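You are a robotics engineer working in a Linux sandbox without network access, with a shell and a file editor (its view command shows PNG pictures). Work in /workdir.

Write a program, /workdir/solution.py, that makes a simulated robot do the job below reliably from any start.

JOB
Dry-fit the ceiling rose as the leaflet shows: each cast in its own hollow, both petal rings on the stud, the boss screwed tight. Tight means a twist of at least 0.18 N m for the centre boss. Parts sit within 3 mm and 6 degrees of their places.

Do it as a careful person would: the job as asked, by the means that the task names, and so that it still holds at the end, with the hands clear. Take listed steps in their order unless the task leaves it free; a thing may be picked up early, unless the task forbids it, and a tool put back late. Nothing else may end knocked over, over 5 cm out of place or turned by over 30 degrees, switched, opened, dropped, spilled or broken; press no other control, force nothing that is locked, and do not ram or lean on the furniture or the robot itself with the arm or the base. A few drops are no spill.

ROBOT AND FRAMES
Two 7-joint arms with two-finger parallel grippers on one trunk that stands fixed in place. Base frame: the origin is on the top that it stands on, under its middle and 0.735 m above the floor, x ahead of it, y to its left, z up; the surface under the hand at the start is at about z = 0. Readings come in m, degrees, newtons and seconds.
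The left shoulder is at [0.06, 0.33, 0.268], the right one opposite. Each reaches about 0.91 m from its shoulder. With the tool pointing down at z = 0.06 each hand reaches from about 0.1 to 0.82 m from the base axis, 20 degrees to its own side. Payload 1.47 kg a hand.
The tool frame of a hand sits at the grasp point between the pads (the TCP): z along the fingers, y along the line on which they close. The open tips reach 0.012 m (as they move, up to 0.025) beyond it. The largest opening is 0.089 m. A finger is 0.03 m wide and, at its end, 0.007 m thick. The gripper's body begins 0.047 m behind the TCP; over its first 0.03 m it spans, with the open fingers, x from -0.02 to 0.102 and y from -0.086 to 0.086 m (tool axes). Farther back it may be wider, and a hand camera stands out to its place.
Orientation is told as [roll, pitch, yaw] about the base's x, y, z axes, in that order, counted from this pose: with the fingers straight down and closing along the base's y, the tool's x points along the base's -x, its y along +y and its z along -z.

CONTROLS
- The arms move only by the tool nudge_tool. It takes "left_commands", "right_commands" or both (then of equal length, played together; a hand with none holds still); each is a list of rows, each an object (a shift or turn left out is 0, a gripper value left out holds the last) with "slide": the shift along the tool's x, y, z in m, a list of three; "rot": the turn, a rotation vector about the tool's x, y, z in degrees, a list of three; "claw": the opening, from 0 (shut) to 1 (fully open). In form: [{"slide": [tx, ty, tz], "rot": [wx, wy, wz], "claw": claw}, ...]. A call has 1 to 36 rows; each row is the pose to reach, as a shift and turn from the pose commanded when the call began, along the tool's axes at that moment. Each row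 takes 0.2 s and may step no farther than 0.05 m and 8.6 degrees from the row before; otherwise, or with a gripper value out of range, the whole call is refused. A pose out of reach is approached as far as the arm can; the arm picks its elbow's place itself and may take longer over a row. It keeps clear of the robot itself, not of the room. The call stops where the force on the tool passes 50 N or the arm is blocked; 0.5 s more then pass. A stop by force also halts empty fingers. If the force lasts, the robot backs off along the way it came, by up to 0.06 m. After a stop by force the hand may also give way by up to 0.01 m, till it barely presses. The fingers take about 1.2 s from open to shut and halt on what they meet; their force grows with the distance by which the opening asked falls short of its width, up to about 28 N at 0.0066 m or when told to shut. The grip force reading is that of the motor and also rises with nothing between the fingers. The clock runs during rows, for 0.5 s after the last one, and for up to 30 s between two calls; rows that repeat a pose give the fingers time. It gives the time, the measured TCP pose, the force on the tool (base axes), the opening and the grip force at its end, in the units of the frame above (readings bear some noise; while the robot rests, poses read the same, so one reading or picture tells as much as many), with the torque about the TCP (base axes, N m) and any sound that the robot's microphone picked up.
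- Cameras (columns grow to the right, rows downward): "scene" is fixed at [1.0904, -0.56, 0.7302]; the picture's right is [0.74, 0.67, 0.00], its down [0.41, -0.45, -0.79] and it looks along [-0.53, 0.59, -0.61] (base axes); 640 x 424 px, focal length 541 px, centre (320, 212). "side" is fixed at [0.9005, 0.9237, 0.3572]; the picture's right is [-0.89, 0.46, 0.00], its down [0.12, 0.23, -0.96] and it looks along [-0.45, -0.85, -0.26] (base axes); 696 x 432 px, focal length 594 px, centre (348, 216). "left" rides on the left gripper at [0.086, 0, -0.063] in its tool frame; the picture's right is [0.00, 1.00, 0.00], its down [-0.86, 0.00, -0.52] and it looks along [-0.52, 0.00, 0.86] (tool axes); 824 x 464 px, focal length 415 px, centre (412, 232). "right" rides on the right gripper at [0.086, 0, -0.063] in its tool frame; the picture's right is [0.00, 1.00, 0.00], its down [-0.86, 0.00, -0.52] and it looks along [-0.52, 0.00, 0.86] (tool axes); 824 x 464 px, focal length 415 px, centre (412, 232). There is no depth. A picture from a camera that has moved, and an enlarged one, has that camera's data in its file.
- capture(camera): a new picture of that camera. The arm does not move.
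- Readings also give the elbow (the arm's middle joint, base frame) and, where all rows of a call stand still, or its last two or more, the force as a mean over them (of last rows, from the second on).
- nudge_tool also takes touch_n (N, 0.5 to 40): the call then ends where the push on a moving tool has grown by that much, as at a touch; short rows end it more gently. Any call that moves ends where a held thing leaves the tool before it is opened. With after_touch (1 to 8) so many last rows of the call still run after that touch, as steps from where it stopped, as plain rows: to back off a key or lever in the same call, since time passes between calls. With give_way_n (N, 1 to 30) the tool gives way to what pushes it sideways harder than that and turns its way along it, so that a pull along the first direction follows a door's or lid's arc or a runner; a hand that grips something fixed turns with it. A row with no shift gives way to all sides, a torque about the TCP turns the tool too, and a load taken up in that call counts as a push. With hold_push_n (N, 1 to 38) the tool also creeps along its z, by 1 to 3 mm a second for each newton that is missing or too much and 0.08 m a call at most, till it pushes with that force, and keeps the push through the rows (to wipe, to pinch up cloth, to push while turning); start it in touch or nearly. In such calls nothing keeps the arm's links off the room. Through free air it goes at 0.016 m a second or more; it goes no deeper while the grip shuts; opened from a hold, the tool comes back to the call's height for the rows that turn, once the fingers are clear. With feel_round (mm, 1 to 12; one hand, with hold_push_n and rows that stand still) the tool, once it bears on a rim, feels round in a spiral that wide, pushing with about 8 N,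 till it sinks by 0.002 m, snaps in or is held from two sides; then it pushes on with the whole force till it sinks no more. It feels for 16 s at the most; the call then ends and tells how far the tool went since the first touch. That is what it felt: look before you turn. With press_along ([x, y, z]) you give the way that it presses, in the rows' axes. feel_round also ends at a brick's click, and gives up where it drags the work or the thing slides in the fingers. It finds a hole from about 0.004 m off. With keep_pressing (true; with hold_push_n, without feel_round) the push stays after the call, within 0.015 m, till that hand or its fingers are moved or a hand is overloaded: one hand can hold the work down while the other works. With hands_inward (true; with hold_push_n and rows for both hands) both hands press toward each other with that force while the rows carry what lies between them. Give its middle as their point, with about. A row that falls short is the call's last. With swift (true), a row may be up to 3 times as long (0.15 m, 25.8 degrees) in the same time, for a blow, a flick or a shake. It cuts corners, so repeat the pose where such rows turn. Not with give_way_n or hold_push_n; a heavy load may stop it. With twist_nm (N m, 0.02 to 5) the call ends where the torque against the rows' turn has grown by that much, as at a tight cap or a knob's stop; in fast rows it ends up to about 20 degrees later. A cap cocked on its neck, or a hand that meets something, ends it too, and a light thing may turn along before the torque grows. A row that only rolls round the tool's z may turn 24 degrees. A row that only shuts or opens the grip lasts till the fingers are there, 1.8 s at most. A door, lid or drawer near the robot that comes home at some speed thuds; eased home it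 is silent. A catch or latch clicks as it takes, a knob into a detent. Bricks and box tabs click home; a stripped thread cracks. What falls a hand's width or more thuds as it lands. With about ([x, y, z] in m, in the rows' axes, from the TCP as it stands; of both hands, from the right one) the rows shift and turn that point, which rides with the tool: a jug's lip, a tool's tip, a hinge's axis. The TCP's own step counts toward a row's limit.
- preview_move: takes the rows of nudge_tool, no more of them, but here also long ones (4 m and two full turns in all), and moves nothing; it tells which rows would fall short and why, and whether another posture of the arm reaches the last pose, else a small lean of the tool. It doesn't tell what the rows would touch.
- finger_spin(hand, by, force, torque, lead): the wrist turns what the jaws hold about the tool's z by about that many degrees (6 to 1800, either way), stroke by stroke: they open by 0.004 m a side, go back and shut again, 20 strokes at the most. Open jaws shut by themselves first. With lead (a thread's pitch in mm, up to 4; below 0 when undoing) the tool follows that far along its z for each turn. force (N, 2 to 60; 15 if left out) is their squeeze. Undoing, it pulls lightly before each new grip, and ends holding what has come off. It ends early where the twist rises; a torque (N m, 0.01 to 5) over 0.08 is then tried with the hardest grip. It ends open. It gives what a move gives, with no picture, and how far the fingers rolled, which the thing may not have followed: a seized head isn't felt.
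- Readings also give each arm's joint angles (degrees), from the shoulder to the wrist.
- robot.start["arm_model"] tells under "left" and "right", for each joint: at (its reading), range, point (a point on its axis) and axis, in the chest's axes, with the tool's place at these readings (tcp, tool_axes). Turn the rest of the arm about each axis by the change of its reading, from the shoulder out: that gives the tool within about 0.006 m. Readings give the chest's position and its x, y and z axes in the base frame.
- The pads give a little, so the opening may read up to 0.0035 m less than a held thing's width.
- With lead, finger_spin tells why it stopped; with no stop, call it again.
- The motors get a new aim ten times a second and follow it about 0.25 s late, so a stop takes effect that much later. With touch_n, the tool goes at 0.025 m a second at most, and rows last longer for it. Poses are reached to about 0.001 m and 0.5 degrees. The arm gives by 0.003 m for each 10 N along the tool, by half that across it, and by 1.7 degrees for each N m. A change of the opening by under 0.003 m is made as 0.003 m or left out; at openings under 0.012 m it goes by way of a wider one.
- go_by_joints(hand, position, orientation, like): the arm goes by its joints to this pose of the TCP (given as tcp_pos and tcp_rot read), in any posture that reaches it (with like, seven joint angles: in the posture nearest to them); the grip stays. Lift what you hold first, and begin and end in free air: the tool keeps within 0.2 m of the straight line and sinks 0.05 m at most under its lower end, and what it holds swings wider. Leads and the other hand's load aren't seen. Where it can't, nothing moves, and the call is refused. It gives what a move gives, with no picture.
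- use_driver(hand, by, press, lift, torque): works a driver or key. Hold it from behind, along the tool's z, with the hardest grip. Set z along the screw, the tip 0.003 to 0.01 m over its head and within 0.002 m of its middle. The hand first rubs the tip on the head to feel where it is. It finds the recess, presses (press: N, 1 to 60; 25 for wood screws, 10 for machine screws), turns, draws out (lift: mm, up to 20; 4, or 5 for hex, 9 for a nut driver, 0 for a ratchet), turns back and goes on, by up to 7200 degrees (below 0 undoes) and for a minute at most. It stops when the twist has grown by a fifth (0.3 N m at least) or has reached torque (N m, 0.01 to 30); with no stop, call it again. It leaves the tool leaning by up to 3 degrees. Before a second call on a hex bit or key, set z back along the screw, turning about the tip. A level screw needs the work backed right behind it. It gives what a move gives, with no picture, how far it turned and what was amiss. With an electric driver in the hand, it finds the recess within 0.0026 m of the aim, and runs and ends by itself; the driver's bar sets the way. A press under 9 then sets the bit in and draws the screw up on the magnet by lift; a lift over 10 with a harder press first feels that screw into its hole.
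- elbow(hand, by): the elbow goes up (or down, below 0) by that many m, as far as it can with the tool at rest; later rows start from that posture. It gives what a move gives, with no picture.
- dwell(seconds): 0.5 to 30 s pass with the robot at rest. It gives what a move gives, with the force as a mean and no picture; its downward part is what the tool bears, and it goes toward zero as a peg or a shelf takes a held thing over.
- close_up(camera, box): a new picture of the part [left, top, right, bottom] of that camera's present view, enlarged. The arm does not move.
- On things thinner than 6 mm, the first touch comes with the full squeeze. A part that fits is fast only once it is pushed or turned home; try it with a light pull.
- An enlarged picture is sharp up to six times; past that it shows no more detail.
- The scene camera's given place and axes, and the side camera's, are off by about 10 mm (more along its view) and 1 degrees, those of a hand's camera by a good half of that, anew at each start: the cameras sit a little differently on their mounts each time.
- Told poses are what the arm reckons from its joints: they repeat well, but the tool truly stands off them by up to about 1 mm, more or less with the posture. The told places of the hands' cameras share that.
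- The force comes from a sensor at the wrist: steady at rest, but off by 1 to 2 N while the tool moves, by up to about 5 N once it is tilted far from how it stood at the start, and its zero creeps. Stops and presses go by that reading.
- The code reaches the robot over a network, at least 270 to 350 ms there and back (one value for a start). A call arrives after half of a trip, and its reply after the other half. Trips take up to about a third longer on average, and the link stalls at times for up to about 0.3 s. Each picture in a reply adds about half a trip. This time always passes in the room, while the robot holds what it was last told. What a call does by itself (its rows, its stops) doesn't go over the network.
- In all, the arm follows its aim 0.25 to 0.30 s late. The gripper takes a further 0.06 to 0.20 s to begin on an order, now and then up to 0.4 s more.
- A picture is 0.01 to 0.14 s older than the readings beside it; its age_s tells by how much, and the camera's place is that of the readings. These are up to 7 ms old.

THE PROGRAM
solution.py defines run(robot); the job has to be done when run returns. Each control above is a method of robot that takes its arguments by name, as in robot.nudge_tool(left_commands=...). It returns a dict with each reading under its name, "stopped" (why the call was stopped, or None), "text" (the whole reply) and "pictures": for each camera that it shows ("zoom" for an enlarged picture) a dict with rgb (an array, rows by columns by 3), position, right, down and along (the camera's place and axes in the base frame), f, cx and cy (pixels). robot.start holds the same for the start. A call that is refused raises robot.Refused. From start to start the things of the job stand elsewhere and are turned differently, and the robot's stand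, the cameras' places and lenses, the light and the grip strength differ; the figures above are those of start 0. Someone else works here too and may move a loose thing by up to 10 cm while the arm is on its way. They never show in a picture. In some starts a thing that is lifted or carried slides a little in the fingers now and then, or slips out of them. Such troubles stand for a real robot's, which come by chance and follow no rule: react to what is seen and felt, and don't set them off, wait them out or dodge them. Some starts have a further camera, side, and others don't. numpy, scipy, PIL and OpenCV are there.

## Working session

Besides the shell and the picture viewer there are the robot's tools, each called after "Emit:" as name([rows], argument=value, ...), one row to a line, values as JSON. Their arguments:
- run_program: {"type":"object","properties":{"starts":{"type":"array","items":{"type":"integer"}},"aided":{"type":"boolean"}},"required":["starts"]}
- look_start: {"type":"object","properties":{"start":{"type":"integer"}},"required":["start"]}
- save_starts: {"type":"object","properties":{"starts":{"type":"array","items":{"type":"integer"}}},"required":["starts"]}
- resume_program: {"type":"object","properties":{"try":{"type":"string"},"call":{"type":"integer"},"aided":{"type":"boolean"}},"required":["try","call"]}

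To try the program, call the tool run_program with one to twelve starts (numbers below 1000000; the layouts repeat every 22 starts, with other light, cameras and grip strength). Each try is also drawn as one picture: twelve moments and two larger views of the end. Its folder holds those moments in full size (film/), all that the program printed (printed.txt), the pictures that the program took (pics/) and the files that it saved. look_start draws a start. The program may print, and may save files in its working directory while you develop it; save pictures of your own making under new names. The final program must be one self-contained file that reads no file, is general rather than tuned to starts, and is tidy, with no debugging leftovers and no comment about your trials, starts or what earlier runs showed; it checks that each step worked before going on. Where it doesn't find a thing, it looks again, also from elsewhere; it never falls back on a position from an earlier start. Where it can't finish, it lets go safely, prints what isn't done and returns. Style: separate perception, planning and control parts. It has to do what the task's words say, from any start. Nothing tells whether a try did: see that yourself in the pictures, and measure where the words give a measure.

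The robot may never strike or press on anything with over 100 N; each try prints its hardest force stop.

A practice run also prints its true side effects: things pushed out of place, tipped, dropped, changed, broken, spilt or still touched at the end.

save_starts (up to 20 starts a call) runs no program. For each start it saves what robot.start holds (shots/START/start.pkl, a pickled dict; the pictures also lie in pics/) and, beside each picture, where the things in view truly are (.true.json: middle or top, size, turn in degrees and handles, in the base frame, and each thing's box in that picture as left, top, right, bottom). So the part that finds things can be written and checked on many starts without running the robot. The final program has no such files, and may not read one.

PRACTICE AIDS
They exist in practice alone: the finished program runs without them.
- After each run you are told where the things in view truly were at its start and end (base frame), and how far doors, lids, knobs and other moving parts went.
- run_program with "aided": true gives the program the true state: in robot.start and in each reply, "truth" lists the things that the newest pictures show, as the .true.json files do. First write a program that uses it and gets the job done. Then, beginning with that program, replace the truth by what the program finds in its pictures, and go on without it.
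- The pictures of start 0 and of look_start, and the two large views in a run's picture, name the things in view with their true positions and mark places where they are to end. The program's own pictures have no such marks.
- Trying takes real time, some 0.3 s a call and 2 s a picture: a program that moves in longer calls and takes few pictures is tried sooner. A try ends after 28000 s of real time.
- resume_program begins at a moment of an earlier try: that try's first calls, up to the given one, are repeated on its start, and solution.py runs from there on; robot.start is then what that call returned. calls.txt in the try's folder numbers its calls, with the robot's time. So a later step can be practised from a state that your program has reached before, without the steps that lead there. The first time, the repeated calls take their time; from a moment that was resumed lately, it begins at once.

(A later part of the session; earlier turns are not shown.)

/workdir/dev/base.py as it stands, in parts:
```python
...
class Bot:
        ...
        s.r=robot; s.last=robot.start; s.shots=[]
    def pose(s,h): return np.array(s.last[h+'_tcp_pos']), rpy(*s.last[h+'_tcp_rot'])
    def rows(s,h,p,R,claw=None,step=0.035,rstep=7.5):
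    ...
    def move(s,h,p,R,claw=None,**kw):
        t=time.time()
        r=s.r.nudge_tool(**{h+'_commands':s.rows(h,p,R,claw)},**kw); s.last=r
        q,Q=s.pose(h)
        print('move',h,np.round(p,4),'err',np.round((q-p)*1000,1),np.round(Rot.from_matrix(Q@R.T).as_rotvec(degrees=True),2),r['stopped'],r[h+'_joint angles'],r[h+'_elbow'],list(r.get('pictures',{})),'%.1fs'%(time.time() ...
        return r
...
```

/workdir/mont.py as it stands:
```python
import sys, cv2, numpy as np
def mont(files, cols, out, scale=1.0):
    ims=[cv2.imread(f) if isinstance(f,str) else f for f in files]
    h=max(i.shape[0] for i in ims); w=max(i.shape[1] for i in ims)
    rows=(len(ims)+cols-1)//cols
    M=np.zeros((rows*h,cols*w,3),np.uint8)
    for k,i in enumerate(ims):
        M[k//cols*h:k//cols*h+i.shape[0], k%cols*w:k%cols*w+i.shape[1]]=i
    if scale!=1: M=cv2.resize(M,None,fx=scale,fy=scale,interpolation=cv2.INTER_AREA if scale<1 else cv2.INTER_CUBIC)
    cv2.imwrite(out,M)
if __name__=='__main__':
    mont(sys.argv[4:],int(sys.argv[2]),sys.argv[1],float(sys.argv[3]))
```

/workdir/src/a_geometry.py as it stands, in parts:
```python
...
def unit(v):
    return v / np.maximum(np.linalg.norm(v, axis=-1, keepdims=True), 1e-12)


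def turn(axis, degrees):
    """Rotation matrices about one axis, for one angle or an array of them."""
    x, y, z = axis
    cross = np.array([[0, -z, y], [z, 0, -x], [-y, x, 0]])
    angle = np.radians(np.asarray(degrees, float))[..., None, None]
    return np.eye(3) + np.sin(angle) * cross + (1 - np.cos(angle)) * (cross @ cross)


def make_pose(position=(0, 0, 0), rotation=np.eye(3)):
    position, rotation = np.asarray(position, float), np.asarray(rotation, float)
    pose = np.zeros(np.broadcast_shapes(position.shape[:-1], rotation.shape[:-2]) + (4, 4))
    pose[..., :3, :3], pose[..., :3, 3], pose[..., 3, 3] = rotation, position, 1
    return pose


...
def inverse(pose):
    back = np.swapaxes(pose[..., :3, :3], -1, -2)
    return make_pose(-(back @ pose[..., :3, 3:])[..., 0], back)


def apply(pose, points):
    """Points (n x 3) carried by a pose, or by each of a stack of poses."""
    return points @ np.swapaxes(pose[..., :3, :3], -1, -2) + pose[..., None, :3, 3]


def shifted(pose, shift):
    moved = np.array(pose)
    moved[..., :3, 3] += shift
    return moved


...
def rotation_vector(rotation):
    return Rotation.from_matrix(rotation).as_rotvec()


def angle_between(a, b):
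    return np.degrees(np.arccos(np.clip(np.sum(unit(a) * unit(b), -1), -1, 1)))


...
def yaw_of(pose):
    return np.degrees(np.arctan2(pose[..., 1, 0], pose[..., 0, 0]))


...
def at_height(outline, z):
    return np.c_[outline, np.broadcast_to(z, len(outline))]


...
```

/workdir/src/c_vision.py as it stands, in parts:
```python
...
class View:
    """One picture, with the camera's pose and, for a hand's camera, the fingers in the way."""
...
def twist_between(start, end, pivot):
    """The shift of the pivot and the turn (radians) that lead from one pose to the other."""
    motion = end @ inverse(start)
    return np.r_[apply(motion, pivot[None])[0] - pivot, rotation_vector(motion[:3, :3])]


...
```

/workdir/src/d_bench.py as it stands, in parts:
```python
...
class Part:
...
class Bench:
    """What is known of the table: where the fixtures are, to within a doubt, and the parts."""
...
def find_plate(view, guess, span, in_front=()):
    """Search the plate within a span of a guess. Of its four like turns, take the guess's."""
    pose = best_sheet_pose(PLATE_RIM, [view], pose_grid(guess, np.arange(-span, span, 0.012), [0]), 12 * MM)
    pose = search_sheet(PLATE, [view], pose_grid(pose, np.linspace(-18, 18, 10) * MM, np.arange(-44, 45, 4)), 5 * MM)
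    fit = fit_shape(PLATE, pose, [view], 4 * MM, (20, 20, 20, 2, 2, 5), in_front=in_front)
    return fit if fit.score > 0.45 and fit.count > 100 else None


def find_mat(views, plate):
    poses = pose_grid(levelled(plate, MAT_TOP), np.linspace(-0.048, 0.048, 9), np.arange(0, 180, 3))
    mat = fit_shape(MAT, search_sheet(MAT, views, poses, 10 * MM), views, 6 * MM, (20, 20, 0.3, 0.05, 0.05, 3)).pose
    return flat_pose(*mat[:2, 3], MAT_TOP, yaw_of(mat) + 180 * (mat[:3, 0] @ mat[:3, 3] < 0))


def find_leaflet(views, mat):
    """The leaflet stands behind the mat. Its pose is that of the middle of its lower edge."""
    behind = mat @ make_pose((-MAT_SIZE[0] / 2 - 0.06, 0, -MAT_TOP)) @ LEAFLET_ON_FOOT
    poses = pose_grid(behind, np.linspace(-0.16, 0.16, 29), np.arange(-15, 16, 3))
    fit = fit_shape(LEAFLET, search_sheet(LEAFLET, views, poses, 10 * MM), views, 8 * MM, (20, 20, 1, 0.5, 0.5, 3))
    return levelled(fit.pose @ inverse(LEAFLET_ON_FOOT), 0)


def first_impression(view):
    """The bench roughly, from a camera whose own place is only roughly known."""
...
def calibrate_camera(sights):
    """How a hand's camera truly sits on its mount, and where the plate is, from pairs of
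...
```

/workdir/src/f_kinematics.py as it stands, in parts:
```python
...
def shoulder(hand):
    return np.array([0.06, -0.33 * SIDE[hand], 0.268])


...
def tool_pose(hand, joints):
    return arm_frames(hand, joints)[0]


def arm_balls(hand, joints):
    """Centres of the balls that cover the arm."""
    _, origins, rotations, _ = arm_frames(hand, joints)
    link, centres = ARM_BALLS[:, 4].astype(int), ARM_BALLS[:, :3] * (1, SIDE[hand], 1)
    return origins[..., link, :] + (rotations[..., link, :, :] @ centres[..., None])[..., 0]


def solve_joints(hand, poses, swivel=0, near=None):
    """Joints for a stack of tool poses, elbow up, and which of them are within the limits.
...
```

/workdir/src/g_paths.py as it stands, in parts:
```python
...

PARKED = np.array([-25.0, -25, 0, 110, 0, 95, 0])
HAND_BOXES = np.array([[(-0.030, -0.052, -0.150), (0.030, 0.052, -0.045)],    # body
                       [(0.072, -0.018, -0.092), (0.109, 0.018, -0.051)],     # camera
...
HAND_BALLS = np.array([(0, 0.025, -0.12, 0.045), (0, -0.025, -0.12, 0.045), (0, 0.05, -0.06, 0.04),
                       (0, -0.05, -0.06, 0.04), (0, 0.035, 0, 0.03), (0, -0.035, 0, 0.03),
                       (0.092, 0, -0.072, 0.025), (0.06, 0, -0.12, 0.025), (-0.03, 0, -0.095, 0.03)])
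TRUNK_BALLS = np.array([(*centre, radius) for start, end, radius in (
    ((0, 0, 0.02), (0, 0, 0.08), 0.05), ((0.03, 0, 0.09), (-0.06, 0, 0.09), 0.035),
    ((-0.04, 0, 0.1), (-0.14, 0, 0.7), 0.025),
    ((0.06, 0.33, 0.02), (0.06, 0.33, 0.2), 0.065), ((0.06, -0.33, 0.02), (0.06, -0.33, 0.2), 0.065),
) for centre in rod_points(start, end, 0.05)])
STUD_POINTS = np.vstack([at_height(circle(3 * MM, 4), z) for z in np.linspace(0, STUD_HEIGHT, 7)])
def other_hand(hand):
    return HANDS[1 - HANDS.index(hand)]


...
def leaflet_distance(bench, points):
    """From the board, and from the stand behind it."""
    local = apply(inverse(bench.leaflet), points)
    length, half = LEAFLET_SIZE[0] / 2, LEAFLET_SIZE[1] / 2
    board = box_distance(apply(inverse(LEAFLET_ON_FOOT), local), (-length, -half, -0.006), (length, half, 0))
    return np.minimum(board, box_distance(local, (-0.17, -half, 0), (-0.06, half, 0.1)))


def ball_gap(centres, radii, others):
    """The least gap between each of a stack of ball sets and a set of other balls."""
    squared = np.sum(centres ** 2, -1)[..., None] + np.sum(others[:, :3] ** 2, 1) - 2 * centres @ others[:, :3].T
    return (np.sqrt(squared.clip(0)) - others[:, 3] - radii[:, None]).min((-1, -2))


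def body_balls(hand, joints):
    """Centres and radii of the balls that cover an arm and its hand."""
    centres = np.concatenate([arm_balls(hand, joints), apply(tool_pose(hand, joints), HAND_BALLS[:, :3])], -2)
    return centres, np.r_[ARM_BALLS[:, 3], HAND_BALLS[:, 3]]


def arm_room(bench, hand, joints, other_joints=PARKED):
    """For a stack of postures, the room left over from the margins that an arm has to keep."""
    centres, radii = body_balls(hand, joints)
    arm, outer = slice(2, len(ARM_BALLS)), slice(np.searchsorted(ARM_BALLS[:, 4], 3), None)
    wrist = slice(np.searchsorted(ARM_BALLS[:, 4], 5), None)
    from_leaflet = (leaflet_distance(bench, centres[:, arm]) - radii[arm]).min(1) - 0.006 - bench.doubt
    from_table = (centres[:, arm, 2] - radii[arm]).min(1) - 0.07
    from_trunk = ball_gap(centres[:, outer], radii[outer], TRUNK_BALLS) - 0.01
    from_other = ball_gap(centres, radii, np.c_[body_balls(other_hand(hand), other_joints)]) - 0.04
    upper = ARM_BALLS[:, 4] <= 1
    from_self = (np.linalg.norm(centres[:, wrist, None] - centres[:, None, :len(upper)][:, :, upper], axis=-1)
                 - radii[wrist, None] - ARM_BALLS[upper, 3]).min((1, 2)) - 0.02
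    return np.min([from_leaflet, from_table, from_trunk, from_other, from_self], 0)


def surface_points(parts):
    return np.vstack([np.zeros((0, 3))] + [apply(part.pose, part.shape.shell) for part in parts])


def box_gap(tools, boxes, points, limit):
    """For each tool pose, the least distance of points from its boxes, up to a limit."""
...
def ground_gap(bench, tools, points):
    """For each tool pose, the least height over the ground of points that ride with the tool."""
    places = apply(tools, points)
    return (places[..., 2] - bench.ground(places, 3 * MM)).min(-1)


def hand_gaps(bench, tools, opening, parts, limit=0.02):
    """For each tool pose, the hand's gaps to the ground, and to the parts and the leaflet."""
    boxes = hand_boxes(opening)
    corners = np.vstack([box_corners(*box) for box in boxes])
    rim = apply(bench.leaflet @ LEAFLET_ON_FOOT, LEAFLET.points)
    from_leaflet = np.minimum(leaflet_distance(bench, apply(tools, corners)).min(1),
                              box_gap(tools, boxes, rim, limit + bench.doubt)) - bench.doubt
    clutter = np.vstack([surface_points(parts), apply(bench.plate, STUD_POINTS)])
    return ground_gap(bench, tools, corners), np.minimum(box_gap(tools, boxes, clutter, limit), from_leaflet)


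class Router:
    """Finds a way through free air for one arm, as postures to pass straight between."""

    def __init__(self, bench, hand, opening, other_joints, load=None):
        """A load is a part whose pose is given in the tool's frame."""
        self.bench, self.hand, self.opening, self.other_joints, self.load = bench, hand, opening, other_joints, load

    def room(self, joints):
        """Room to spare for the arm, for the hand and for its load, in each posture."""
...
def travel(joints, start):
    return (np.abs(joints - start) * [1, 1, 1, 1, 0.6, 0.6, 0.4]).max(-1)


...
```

```bash
cd /workdir && python3 - <<'EOF'
s=open('/workdir/src/g_paths.py').read()
s=s.replace("PARKED = np.array([-25.0, -25, 0, 110, 0, 95, 0])\n","")
a=s.index("def arm_room("); b=s.index("def surface_points")
s=s[:a]+s[b:]
a=s.index("class Router:")
s=s[:a]+'''def travel(start, end):
    """About how long a move between postures takes, in degrees of the slowest joint."""
    return (np.abs(end - start) * [1, 1, 1, 1, 0.6, 0.6, 0.4]).max(-1)


class Reach:
    """Where one arm can go from its present joints while the other one stands still."""

    def __init__(self, bench, hand, joints, other_joints):
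        self.bench, self.hand, self.joints = bench, hand, joints
        self.other = np.c_[body_balls(other_hand(hand), other_joints)]
        self.margin = 4 * MM + bench.doubt
        self.turning_range = self._turning_range()

    def _turning_range(self):
        """How far the first joint turns either way before the shoulder's hub meets the leaflet."""
        angles = np.arange(-168.0, 169, 2)
        hub = (ARM_BALLS[:, 4] == 1) & (ARM_BALLS[:, 2] < 0)
        centres = arm_balls(self.hand, np.outer(angles, np.eye(7)[0]))[:, hub]
        gaps = (leaflet_distance(self.bench, centres) - ARM_BALLS[hub, 3]).min(1)
        stretch = np.cumsum(gaps < 2 * MM)
        clear = np.flatnonzero(gaps >= 2 * MM)
        own = angles[stretch == stretch[clear[np.abs(angles[clear] - self.joints[0]).argmin()]]]
        return own[0], own[-1]

    def arm_room(self, joints):
        """For a stack of postures, the room left over from the margins that the arm keeps."""
        centres, radii = body_balls(self.hand, joints)
        link = np.r_[ARM_BALLS[:, 4], [6] * len(HAND_BALLS)]
        arm, upper, outer, wrist = (link > 0) & (link < 6), link == 1, link >= 3, link >= 5
        # With the upper arm upright the robot holds its first joint only loosely.
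        sway = 2 + 14 * np.exp(-np.abs(joints[:, 1]) / 7)
        swayed = [(centres[:, upper] - shoulder(self.hand)) @ turn(EZ, way * sway) + shoulder(self.hand) for way in (-1, 1)]
        leaflet = leaflet_distance(self.bench, np.hstack([centres[:, arm], *swayed]))
        itself = np.linalg.norm(centres[:, wrist, None] - centres[:, None, link <= 1], axis=-1)
        return np.min([
            (leaflet - np.r_[radii[arm], radii[upper], radii[upper]]).min(1) - self.margin,
            (centres[:, arm, 2] - radii[arm]).min(1) - 0.06,
            ball_gap(centres[:, outer], radii[outer], TRUNK_BALLS) - 0.01,
            ball_gap(centres, radii, self.other) - 0.04,
            (itself - radii[wrist, None] - radii[link <= 1]).min((1, 2)) - 0.02], 0)

    def postures(self, tools, swivels=(0, -15, -30, -50, 20, -75, 45, 75)):
        """For a stack of tool poses, the joints with the least swivel that leave room,
        and for which of the poses there are any."""
        joints, found = np.zeros((len(tools), 7)), np.zeros(len(tools), bool)
        todo = np.arange(len(tools))
        for swivel in swivels:
            if not len(todo):
                break
            solution, solved = solve_joints(self.hand, tools[todo], swivel)
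            clear = solved & (solution[:, 0] > self.turning_range[0]) & (solution[:, 0] < self.turning_range[1])
            if clear.any():
                clear[clear] = self.arm_room(solution[clear]) >= 0
            joints[todo[clear]], found[todo[clear]] = solution[clear], True
            todo = todo[~clear & (solved | (swivel != 0))]
        return joints, found

    def parked(self):
        """A posture high up at the arm's own side."""
        headings = SIDE[self.hand] * np.array([-25, -15, -40, -5, 10])
        places = shoulder(self.hand) + at_height(arc(0.33, headings), 0.17)
        joints, found = self.postures(make_pose(places, turn(EZ, headings + 180) @ TOOL_DOWN))
        return joints[found][0] if found.any() else self.joints

    def viewpoints(self, targets, distances, leans):
        """Postures, and camera poses, from which the hand's camera looks at one of the targets.
        A lean is the camera's from the vertical; at 31 degrees the fingers point straight down."""
        choices = itertools.product(targets, distances, leans, range(0, 360, 20))
        target, distance, lean, yaw = map(np.array, zip(*choices))
        axes = turn(EZ, yaw) @ turn(EY, 31.17 - lean) @ TOOL_DOWN @ CAMERA_IN_TOOL[:3, :3]
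        cameras = make_pose(target - distance[:, None] * axes[:, :, 2], axes)
        tools = cameras @ inverse(CAMERA_IN_TOOL)
        joints, found = self.postures(tools, (0, -30, -60, 30))
        if found.any():
            found[found] = np.min(hand_gaps(self.bench, tools[found], FULL_OPENING, self.bench.parts, 0.04), 0) > 0.03
        return joints[found], cameras[found]


class Router:
    """Finds an arm's way through free air, as postures to pass straight between."""

    def __init__(self, reach, opening, load=None):
        """A load is a part whose pose is given in the tool's frame."""
        self.reach, self.hand, self.opening, self.load = reach, reach.hand, opening, load

    def room(self, joints):
        """Room to spare for the arm, for the hand and for its load, in each posture."""
        bench, tools = self.reach.bench, tool_pose(self.hand, joints)
        margin = 0.012 if self.load else 0.025
        rooms = [self.reach.arm_room(joints),
                 np.min(hand_gaps(bench, tools, self.opening, bench.parts, 0.03), 0) - margin]
        if self.load:
            shell = apply(self.load.pose, self.load.shape.shell)
            box = np.array([[self.load.shape.low, self.load.shape.high]])
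            rooms.append(np.min([ground_gap(bench, tools, shell),
                                 box_gap(tools @ self.load.pose, box, clutter(bench, bench.parts), 0.03),
                                 leaflet_distance(bench, apply(tools, shell)).min(1) - bench.doubt], 0) - margin)
        return np.stack(rooms, 1)

    def passable(self, start, end):
        """Whether a straight move in the joints is clear, and of a kind that the robot accepts."""
        joints = np.linspace(start, end, 4 + int(np.abs(end - start) @ [0.6, 0.6, 0.3, 0.4, 0.2, 0.3, 0.15]))
        places = tool_pose(self.hand, joints)[:, :3, 3]
        if places[:, 2].min() < places[[0, -1], 2].min() - 0.04:
            return False
        if np.linalg.norm(places - np.linspace(places[0], places[-1], len(places)), axis=1).max() > 0.17:
            return False
        room = self.room(joints)
        return np.all(room >= np.minimum(room[[0, -1]].min(0), 0) - 1.5 * MM)

    def waypoints(self, start, goal, wide):
        """Postures between and above the two ends; for a wide search also scattered ones."""
        shares = np.linspace(0, 1, 5)
        between = start + (goal - start) * shares[:, None]
        tools = tool_pose(self.hand, between)
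        tools[:, 2, 3] = np.interp(shares, [0, 1], tools[[0, -1], 2, 3])
        points = []
        for rise in (0, 0.015, 0.035, 0.07, 0.14, 0.24, 0.34):
            joints, solved = solve_joints(self.hand, shifted(tools, rise * EZ), near=between)
            points += [joints[solved], between[~solved] + np.array([0, -1, 0, 0.3, 0, 0.5, 0]) * 130 * rise]
        points = np.vstack(points)
        if wide:
            scatter = np.random.default_rng(0).normal(size=(8, *points.shape)) * [15, 10, 15, 15, 15, 15, 50]
            points = np.vstack([points, *(points + scatter)])
        points = points[np.all((points > JOINT_LOW) & (points < JOINT_HIGH), 1)]
        return points[self.room(points).min(1) >= 0] if len(points) else points

    def route(self, goal, barred=()):
        """The postures on the way to the goal, or None. A load is kept low, so that it can't
        fall far. Barred are pairs of postures between which the robot would not go."""
        start = self.reach.joints
        for wide in (False, True):
            nodes = np.vstack([start, goal, self.waypoints(start, goal, wide)])
            heights = tool_pose(self.hand, nodes)[:, 2, 3]
            costs = (20 + travel(nodes[:, None], nodes)) * (1 + (8 if self.load else 0.3) * np.add.outer(heights, heights))
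            for ends in barred:
                costs[np.ix_(*(np.abs(nodes - end).max(1) < 8 for end in ends))] = 0
            cleared = set()
            for _ in range(400):
                before = dijkstra(costs, indices=0, return_predecessors=True)[1]
                if before[1] < 0:
                    break
                path = [1]
                while path[0]:
                    path.insert(0, before[path[0]])
                for leg in zip(path, path[1:]):
                    if leg not in cleared and not self.passable(*nodes[list(leg)]):
                        costs[leg] = 0
                        break
                    cleared.add(leg)
                else:
                    return nodes[path[1:]]
        return None


def in_sight(bench, cameras, points):
    """For each pose of a hand's camera, which points it shows well with the fingers open."""
    local = apply(inverse(cameras), points)
    across, down = np.abs(local[..., 0]) / local[..., 2], local[..., 1] / local[..., 2]
    seen = (local[..., 2] > 0) & (across < 0.88) & (np.abs(down) < 0.48) & ((down < 0.12) | (across < 0.33))
    to_eye = cameras[:, None, :3, 3] - points
    seen &= (angle_between(to_eye, EZ) < 48) & (np.linalg.norm(to_eye, axis=-1) < 0.52)
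    for share in np.linspace(0.1, 0.9, 9):
        seen &= leaflet_distance(bench, points + share * to_eye) > 0.02
    return seen


def plate_views(reach, earlier):
    """Postures that show the whole plate; first those turned farthest from the earlier views."""
    joints, cameras = reach.viewpoints([reach.bench.plate[:3, 3]], [0.34], [-10, 10, 31])
    merit = -0.1 * travel(reach.joints, joints) - 0.2 * np.abs(joints[:, 2])
    if earlier and len(joints):
        turns = [np.linalg.norm(rotation_vector(cameras[:, :3, :3] @ view.told[:3, :3].T), axis=1) for view in earlier]
        merit += np.degrees(np.min(turns, 0)).clip(0, 95)
    return joints[np.argsort(-merit)]


def leaflet_views(reach):
    """Postures from which the camera faces the leaflet, the squarest first."""
    board = reach.bench.leaflet @ LEAFLET_ON_FOOT
    joints, cameras = reach.viewpoints([board[:3, 3] + 0.03 * EZ], [0.40, 0.46], [31, 45])
    return joints[np.argsort(angle_between(-cameras[:, :3, 2], board[:3, 2]) + 0.1 * travel(reach.joints, joints))]


def survey_points(bench, border):
    """Where loose parts may lie: on the mat and within a border round it."""
    x, y = (np.linspace(-half, half, int(half / 0.02)) for half in MAT_SIZE / 2 + border)
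    points = apply(bench.mat, np.array(list(itertools.product(x, y, [0.01]))))
    return points[leaflet_distance(bench, points) > 0.03]


def plan_survey(reaches, points, cameras_so_far=()):
    """Hands and postures that show each point from two places, besides the cameras so far."""
    targets = points[::max(1, len(points) // 30)]
    options = [reach.viewpoints(targets, [0.33], [-20, 0, 20]) for reach in reaches]
    hands = [reach.hand for reach, (joints, _) in zip(reaches, options) for _ in joints]
    joints, cameras = (np.vstack(column) for column in zip(*options))
    cameras = np.vstack([cameras, np.reshape(cameras_so_far, (-1, 4, 4))])
    seen, to_eye = in_sight(reaches[0].bench, cameras, points), unit(cameras[:, None, :3, 3] - points)
    worth = seen * to_eye[..., 2] ** 2
    wanted, chosen = np.full(len(points), 2.0), []

    def take(k):
        wanted[seen[k]] -= 1
        worth[:, seen[k]] *= angle_between(to_eye[:, seen[k]], to_eye[k, seen[k]]) > 18

    for k in range(len(joints), len(cameras)):
        take(k)
    while len(joints) and len(chosen) < 12:
        gains = (worth[:len(joints)] @ wanted.clip(0)) * (1 - np.abs(joints) @ [0, 0, 0.002, 0, 0, 0, 0.0007])
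        if gains.max() < 0.4 + 0.006 * len(points):
            break
        chosen.append(gains.argmax())
        take(chosen[-1])
    order = [reach.hand for reach in reaches]
    return sorted(((hands[k], joints[k]) for k in chosen), key=lambda look: (order.index(look[0]), look[1][6]))
'''
s=s.replace('''def surface_points(parts):
    return np.vstack([np.zeros((0, 3))] + [apply(part.pose, part.shape.shell) for part in parts])
''','''def clutter(bench, parts):
    """Points on the stud and on these parts."""
    return np.vstack([apply(bench.plate, STUD_POINTS)] + [apply(part.pose, part.shape.shell) for part in parts])
''')
s=s.replace('''    clutter = np.vstack([surface_points(parts), apply(bench.plate, STUD_POINTS)])
    return ground_gap(bench, tools, corners), np.minimum(box_gap(tools, boxes, clutter, limit), from_leaflet)''','''    from_parts = box_gap(tools, boxes, clutter(bench, parts), limit)
    return ground_gap(bench, tools, corners), np.minimum(from_parts, from_leaflet)''')
open('/workdir/src/g_paths.py','w').write(s)
EOF
cat > src/j_control.py <<'EOF'


# ======================================================================================
# Control
# ======================================================================================

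class Hitch(Exception):
    """A step did not work as planned."""


class Hands:
    """The robot's controls, in terms of poses, with its latest readings."""

    def __init__(self, robot):
        self.robot, self.readings = robot, robot.start
        self.mount_error = {hand: np.eye(4) for hand in HANDS}

    def joints(self, hand):
        return np.array(self.readings[f"{hand}_joint angles"], float)

    def tool(self, hand):
        turned = Rotation.from_euler("xyz", self.readings[f"{hand}_tcp_rot"], degrees=True)
        return make_pose(self.readings[f"{hand}_tcp_pos"], turned.as_matrix() @ TOOL_DOWN)

    def opening(self, hand):
        return self.readings[f"{hand}_opening"]

    def call(self, control, **arguments):
        """Use a control; tell why it stopped early, if it did."""
        try:
            self.readings = getattr(self.robot, control)(**arguments)
        except self.robot.Refused as refusal:
            raise Hitch(f"{control} was refused: {refusal}") from None
        return self.readings["stopped"]

    def look(self, camera, box=None):
        """A view from a camera, or an enlarged one of a box in its picture."""
        if box is None:
            picture = self.robot.capture(camera=camera)["pictures"][camera]
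        else:
            picture = self.robot.close_up(camera=camera, box=[int(edge) for edge in box])["pictures"]["zoom"]
        if camera not in HANDS:
            return View(picture)
        return View(picture, self.mount_error[camera], self.tool(camera), self.opening(camera))

    def go(self, hand, joints):
        tool = tool_pose(hand, joints)
        orientation = Rotation.from_matrix(tool[:3, :3] @ TOOL_DOWN).as_euler("xyz", degrees=True)
        return self.call("go_by_joints", hand=hand, position=tool[:3, 3].tolist(),
                         orientation=orientation.tolist(), like=joints.tolist())
EOF
cat > src/k_job.py <<'EOF'


# ======================================================================================
# The job
# ======================================================================================

class Job:
    def __init__(self, robot):
        self.hands = Hands(robot)
        self.bench = None
        self.active = None

    def reach(self, hand):
        """What the arm can do once the other one, if it is at work, has made way."""
        other = other_hand(hand)
        other_joints = self.hands.joints(other)
        if self.active == other:
            other_joints = Reach(self.bench, other, other_joints, self.hands.joints(hand)).parked()
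        return Reach(self.bench, hand, self.hands.joints(hand), other_joints)

    def go(self, hand, goal, load=None):
        """Bring an arm to a posture through free air."""
        if self.active == other_hand(hand):
            self.go(self.active, self.reach(self.active).parked())
        self.active, barred = hand, []
        for _ in range(4):
            path = Router(self.reach(hand), self.hands.opening(hand), load).route(goal, barred)
            if path is None:
                break
            for joints in path:
                start = self.hands.joints(hand)
                try:
                    stop = self.hands.go(hand, joints)
                except Hitch:
                    barred.append((start, joints))
                    break
                if stop:
                    raise Hitch(f"the {hand} arm was stopped: {stop}")
            else:
                return
        raise Hitch(f"the {hand} arm found no way")

    def look_from(self, hand, postures):
        """A view from the first of these postures that the arm gets to, or None."""
        for joints in postures[:3]:
            try:
                self.go(hand, joints)
                return self.hands.look(hand)
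            except Hitch:
                continue
        return None

    def calibrate(self, hand):
        """Learn the hand camera's true mount, and the plate's place, from views of the plate."""
        tried, sights = [], []
        while len(sights) < 4 and len(tried) < 8:
            view = self.look_from(hand, plate_views(self.reach(hand), tried))
            if view is None:
                break
            tried.append(view)
            fit = find_plate(view, self.bench.plate, 0.06)
            if fit is not None:
                sights.append((view, fit))
        if len(sights) < 3:
            return []
        self.hands.mount_error[hand], self.bench.plate = calibrate_camera(sights)
        for view in tried:
            view.pose = view.told @ self.hands.mount_error[hand]
        return tried

    def get_bearings(self):
        """Find the fixtures and calibrate both hands' cameras; return the views taken for it."""
        scene = View(self.hands.readings["pictures"]["scene"])
        self.bench = bench = first_impression(scene)
        rough_plate = bench.plate
        first = min(HANDS, key=lambda hand: np.linalg.norm(self.hands.tool(hand)[:2, 3] - bench.plate[:2, 3]))
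        views = self.calibrate(first)
        correction = bench.plate @ inverse(rough_plate)
        scene.pose, bench.leaflet = correction @ scene.pose, correction @ bench.leaflet
        bench.mat, bench.doubt = find_mat(views, bench.plate), 0.02
        facing = self.look_from(first, leaflet_views(self.reach(first)))
        bench.leaflet = find_leaflet([*views, facing or scene], bench.mat)
        bench.doubt = 0.003
        self.facing = facing
        return views + self.calibrate(other_hand(first))
EOF
cat > dev/hooks.py <<'EOF'
# development only: logging of calls and pictures
import pickle, time, sys
LOG=open('log.txt','w',buffering=1); T0=time.time(); SHOTS=[]
np.set_printoptions(precision=4,suppress=True,linewidth=200)
def log(*a): print('[%4.0f]'%(time.time()-T0),*a,file=LOG)
_call=Hands.call
def call(self,control,**kw):
    hand=kw.get('hand') or ('left' if 'left_commands' in kw else 'right'); t0=self.readings['time']
    try: r=_call(self,control,**kw)
    except Hitch as e: log('   REFUSED',control,hand,e,np.round(kw.get('like',0))); raise
    R=self.readings; x=''
    if 'like' in kw: x='dq %s err %s'%(np.round(self.joints(hand)-kw['like'])[:3],np.round((self.tool(hand)[:3,3]-kw['position'])*1000,1))
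    else: x=str({k:(v if not k.endswith('commands') else (len(v),np.round(v[-1].get('slide',0),4).tolist(),v[-1].get('claw'))) for k,v in kw.items()})
    log('   #%d'%self.robot_calls(),control[:5],hand[0],'%.1fs'%(R['time']-t0),np.round(self.joints(hand)).astype(int).tolist(),R[hand+'_tcp_pos'],'op',R[hand+'_opening'],R[hand+'_grip_force'],'F',R[hand+'_force'],x,r or '')
    if control=='finger_spin' or 'feel_round' in kw or 'sound' in R['text'] or 'hear' in R['text']: log('      TEXT',R['text'].replace('\n',' | ')[:500])
    return r
NC=[0]
def robot_calls(self): NC[0]+=1; return NC[0]
Hands.call=call; Hands.robot_calls=robot_calls
_vi=View.__init__
def vi(self,picture,mount_error=np.eye(4),tool=None,opening=FULL_OPENING):
    _vi(self,picture,mount_error,tool,opening); self.id=len(SHOTS)
    p={k:v for k,v in picture.items() if k!='rgb'}; p['png']=cv2.imencode('.jpg',picture['rgb'],[cv2.IMWRITE_JPEG_QUALITY,97,cv2.IMWRITE_JPEG_SAMPLING_FACTOR,cv2.IMWRITE_JPEG_SAMPLING_FACTOR_444])[1]
    SHOTS.append(dict(picture=p,mount=mount_error,tool=tool,opening=opening))
View.__init__=vi
_look=Hands.look
def look(self,camera,box=None):
    v=_look(self,camera,box); SHOTS[v.id]['cam']=camera; log('   #%d'%self.robot_calls(),'view',v.id,camera,box); return v
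Hands.look=look
def dump(job,**kw):
    b=job.bench
    pickle.dump(dict(shots=SHOTS,mount=job.hands.mount_error,joints={h:job.hands.joints(h) for h in HANDS},bench=b and dict(plate=b.plate,mat=b.mat,leaflet=b.leaflet,parts=[(p.shape.name,p.pose,p.score,p.seat) for p in b.parts]),**kw),open('dump.pkl','wb'))
EOF
cat >> dev/lib.py <<'EOF'
BYNAME={s.name:s for s in SEATS}
def load(run):
    d=pickle.load(open(glob.glob(f'/workdir/runs/{run}*/dump.pkl')[0],'rb')); b=d['bench']
    d['B']=Bench(b['plate'],b['mat'],b['leaflet'],0.003,[Part(BYNAME[n],p,sc,se) for n,p,sc,se in b['parts']]); return d
def getview(d,k):
    s=d['shots'][k]; p=dict(s['picture']); p['rgb']=cv2.imdecode(p['png'],1)
    v=View(p,d['mount'].get(s.get('cam'),np.eye(4)),s['tool'],s['opening']); v.id=k; return v
EOF
cat > solution.py <<'EOF'
import glob
for _f in sorted(glob.glob('/workdir/src/[a-z]_*.py')): exec(compile(open(_f).read(),_f,'exec'))
exec(open('/workdir/dev/hooks.py').read())
def run(robot):
    job=Job(robot); ids=[]
    try:
        views=job.get_bearings(); b=job.bench
        log('plate',b.plate[:3,3],yaw_of(b.plate),'leaflet',b.leaflet[:3,3],yaw_of(b.leaflet))
        for h in HANDS: log(h,twist_between(np.eye(4),job.hands.mount_error[h],np.zeros(3))*[1e3,1e3,1e3,57.3,57.3,57.3],job.reach(h).turning_range)
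        for h,q in plan_survey([job.reach(job.active),job.reach(other_hand(job.active))],survey_points(b,0.06),[v.pose for v in views]):
            v=job.look_from(h,[q])
            if v: views.append(v)
        ids=[v.id for v in views]
        job.go(job.active,job.reach(job.active).parked()); job.hands.look('scene')
    finally: dump(job,survey=ids)
EOF
```

```text
(no output)
```

Emit:
run_program(starts=[0,11])

```text
start 0: the program crashed; ended at 84 s after 45 calls; force stops 0; side effects: none; picture: runs/010_start0/film.png
truly, at the start (base frame, m): broad leaf cast middle [0.6, 0.265, 0.019], turned -177.0 degrees; slim leaf cast middle [0.6, 0.402, 0.019], turned 177.0 degrees; flower cast middle [0.687, -0.177, 0.016], turned 166.0 degrees; beaded border cast middle [0.615, -0.234, 0.019], turned -178.0 degrees; broad leaf cast middle [0.6, 0.34, 0.019], turned 176.0 degrees; slim leaf cast middle [0.301, 0.421, 0.01], turned 97.0 degrees; flower cast middle [0.426, -0.334, 0.019], turned -93.0 degrees; beaded border cast middle [0.547, -0.235, 0.019], turned 179.0 degrees; broad leaf cast middle [0.49, 0.265, 0.019], turned 178.0 degrees; slim leaf cast middle [0.5, 0.402, 0.019], turned -176.0 degrees; flower cast middle [0.352, -0.322, 0.019], turned 99.0 degrees; beaded border cast middle [0.489, -0.33, 0.019], turned 175.0 degrees; broad leaf cast middle [0.49, 0.34, 0.019], turned -175.0 degrees; slim leaf cast middle [0.666, 0.266, 0.019], turned -102.0 degrees; flower cast middle [0.43, -0.394, 0.019], turned -76.0 degrees; beaded border cast middle [0.386, -0.166, 0.019], turned -100.0 degrees
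truly, at the end (base frame, m): broad leaf cast middle [0.6, 0.265, 0.019], turned -177.0 degrees; slim leaf cast middle [0.6, 0.402, 0.019], turned 177.0 degrees; flower cast middle [0.687, -0.177, 0.016], turned 166.0 degrees; beaded border cast middle [0.615, -0.234, 0.019], turned -178.0 degrees; broad leaf cast middle [0.6, 0.34, 0.019], turned 176.0 degrees; slim leaf cast middle [0.301, 0.421, 0.01], turned 97.0 degrees; flower cast middle [0.426, -0.334, 0.019], turned -93.0 degrees; beaded border cast middle [0.547, -0.235, 0.019], turned 179.0 degrees; broad leaf cast middle [0.49, 0.265, 0.019], turned 178.0 degrees; slim leaf cast middle [0.5, 0.402, 0.019], turned -176.0 degrees; flower cast middle [0.352, -0.322, 0.019], turned 99.0 degrees; beaded border cast middle [0.489, -0.33, 0.019], turned 175.0 degrees; broad leaf cast middle [0.49, 0.34, 0.019], turned -175.0 degrees; slim leaf cast middle [0.666, 0.266, 0.019], turned -102.0 degrees; flower cast middle [0.43, -0.394, 0.019], turned -76.0 degrees; beaded border cast middle [0.386, -0.166, 0.019], turned -100.0 degrees
Traceback (most recent call last):
  File "solution.py", line 14, in run
    job.go(job.active,job.reach(job.active).parked()); job.hands.look('scene')
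    ~~~~~~^^^^^^^^^^^^^^^^^^^^^^^^^^^^^^^^^^^^^^^^^^^
  File "/workdir/src/k_job.py", line 38, in go
    raise Hitch(f"the {hand} arm was stopped: {stop}")
<run_path>.Hitch: the right arm was stopped: stopped (right hand): the arm was blocked (upper arm on something outside); the commanded pose is now the measured one

start 11: the program ran to its end; ended at 76 s after 41 calls; force stops 0; side effects: none; picture: runs/010_start11/film.png
truly, at the start (base frame, m): broad leaf cast middle [0.444, 0.021, 0.019], turned -37.0 degrees; slim leaf cast middle [0.352, 0.143, 0.019], turned -138.0 degrees; flower cast middle [0.925, -0.325, 0.019], turned 170.0 degrees; beaded border cast middle [0.813, -0.268, 0.019], turned -166.0 degrees; broad leaf cast middle [0.404, 0.105, 0.019], turned -143.0 degrees; slim leaf cast middle [0.278, 0.243, 0.011], turned -114.0 degrees; flower cast middle [0.884, -0.409, 0.019], turned -105.0 degrees; beaded border cast middle [0.765, -0.345, 0.019], turned -136.0 degrees; broad leaf cast middle [0.371, -0.032, 0.019], turned -137.0 degrees; slim leaf cast middle [0.281, 0.072, 0.019], turned -131.0 degrees; flower cast middle [0.869, -0.473, 0.019], turned 52.0 degrees; beaded border cast middle [0.717, -0.393, 0.019], turned -134.0 degrees; broad leaf cast middle [0.318, 0.021, 0.019], turned -130.0 degrees; slim leaf cast middle [0.494, 0.109, 0.019], turned 138.0 degrees; flower cast middle [0.641, -0.449, 0.019], turned -44.0 degrees; beaded border cast middle [0.647, -0.559, 0.016], turned -132.0 degrees
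truly, at the end (base frame, m): broad leaf cast middle [0.444, 0.021, 0.019], turned -37.0 degrees; slim leaf cast middle [0.352, 0.143, 0.019], turned -138.0 degrees; flower cast middle [0.925, -0.325, 0.019], turned 170.0 degrees; beaded border cast middle [0.813, -0.268, 0.019], turned -166.0 degrees; broad leaf cast middle [0.404, 0.105, 0.019], turned -143.0 degrees; slim leaf cast middle [0.278, 0.243, 0.011], turned -114.0 degrees; flower cast middle [0.884, -0.409, 0.019], turned -105.0 degrees; beaded border cast middle [0.765, -0.345, 0.019], turned -136.0 degrees; broad leaf cast middle [0.371, -0.032, 0.019], turned -137.0 degrees; slim leaf cast middle [0.281, 0.072, 0.019], turned -131.0 degrees; flower cast middle [0.869, -0.473, 0.019], turned 52.0 degrees; beaded border cast middle [0.717, -0.393, 0.019], turned -134.0 degrees; broad leaf cast middle [0.318, 0.021, 0.019], turned -130.0 degrees; slim leaf cast middle [0.494, 0.109, 0.019], turned 138.0 degrees; flower cast middle [0.641, -0.449, 0.019], turned -44.0 degrees; beaded border cast middle [0.647, -0.559, 0.016], turned -132.0 degrees
```

```bash
cd /workdir; ls; ls runs; wc -l src/*.py dev/*.py; cat solution.py
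```

```text
__pycache__
dev
lst.py
mont.py
ortho.py
pics
runs
shots
solution.py
src
start0
view
003_start0
004_start0
005_start0
006_start0
007_start0
008_start0
009_start0
010_start0
010_start11
  112 src/a_geometry.py
  226 src/b_shapes.py
  197 src/c_vision.py
  137 src/d_bench.py
  100 src/f_kinematics.py
  301 src/g_paths.py
   50 src/j_control.py
   85 src/k_job.py
   36 dev/base.py
   21 dev/core0.py
   14 dev/geo.py
   32 dev/hooks.py
   46 dev/kin0.py
   27 dev/lib.py
   11 dev/m1.py
   85 dev/m2.py
   18 dev/m3.py
   56 dev/m4.py
   22 dev/m5.py
   79 dev/m6.py
   12 dev/m7.py
   14 dev/t1.py
   25 dev/t2.py
   19 dev/t3.py
    7 dev/t4.py
   17 dev/t5.py
   13 dev/t6.py
   28 dev/t7.py
   14 dev/t8.py
 1804 total
import glob
for _f in sorted(glob.glob('/workdir/src/[a-z]_*.py')): exec(compile(open(_f).read(),_f,'exec'))
exec(open('/workdir/dev/hooks.py').read())
def run(robot):
    job=Job(robot); ids=[]
    try:
        views=job.get_bearings(); b=job.bench
        log('plate',b.plate[:3,3],yaw_of(b.plate),'leaflet',b.leaflet[:3,3],yaw_of(b.leaflet))
        for h in HANDS: log(h,twist_between(np.eye(4),job.hands.mount_error[h],np.zeros(3))*[1e3,1e3,1e3,57.3,57.3,57.3],job.reach(h).turning_range)
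        for h,q in plan_survey([job.reach(job.active),job.reach(other_hand(job.active))],survey_points(b,0.06),[v.pose for v in views]):
            v=job.look_from(h,[q])
            if v: views.append(v)
        ids=[v.id for v in views]
        job.go(job.active,job.reach(job.active).parked()); job.hands.look('scene')
    finally: dump(job,survey=ids)
```

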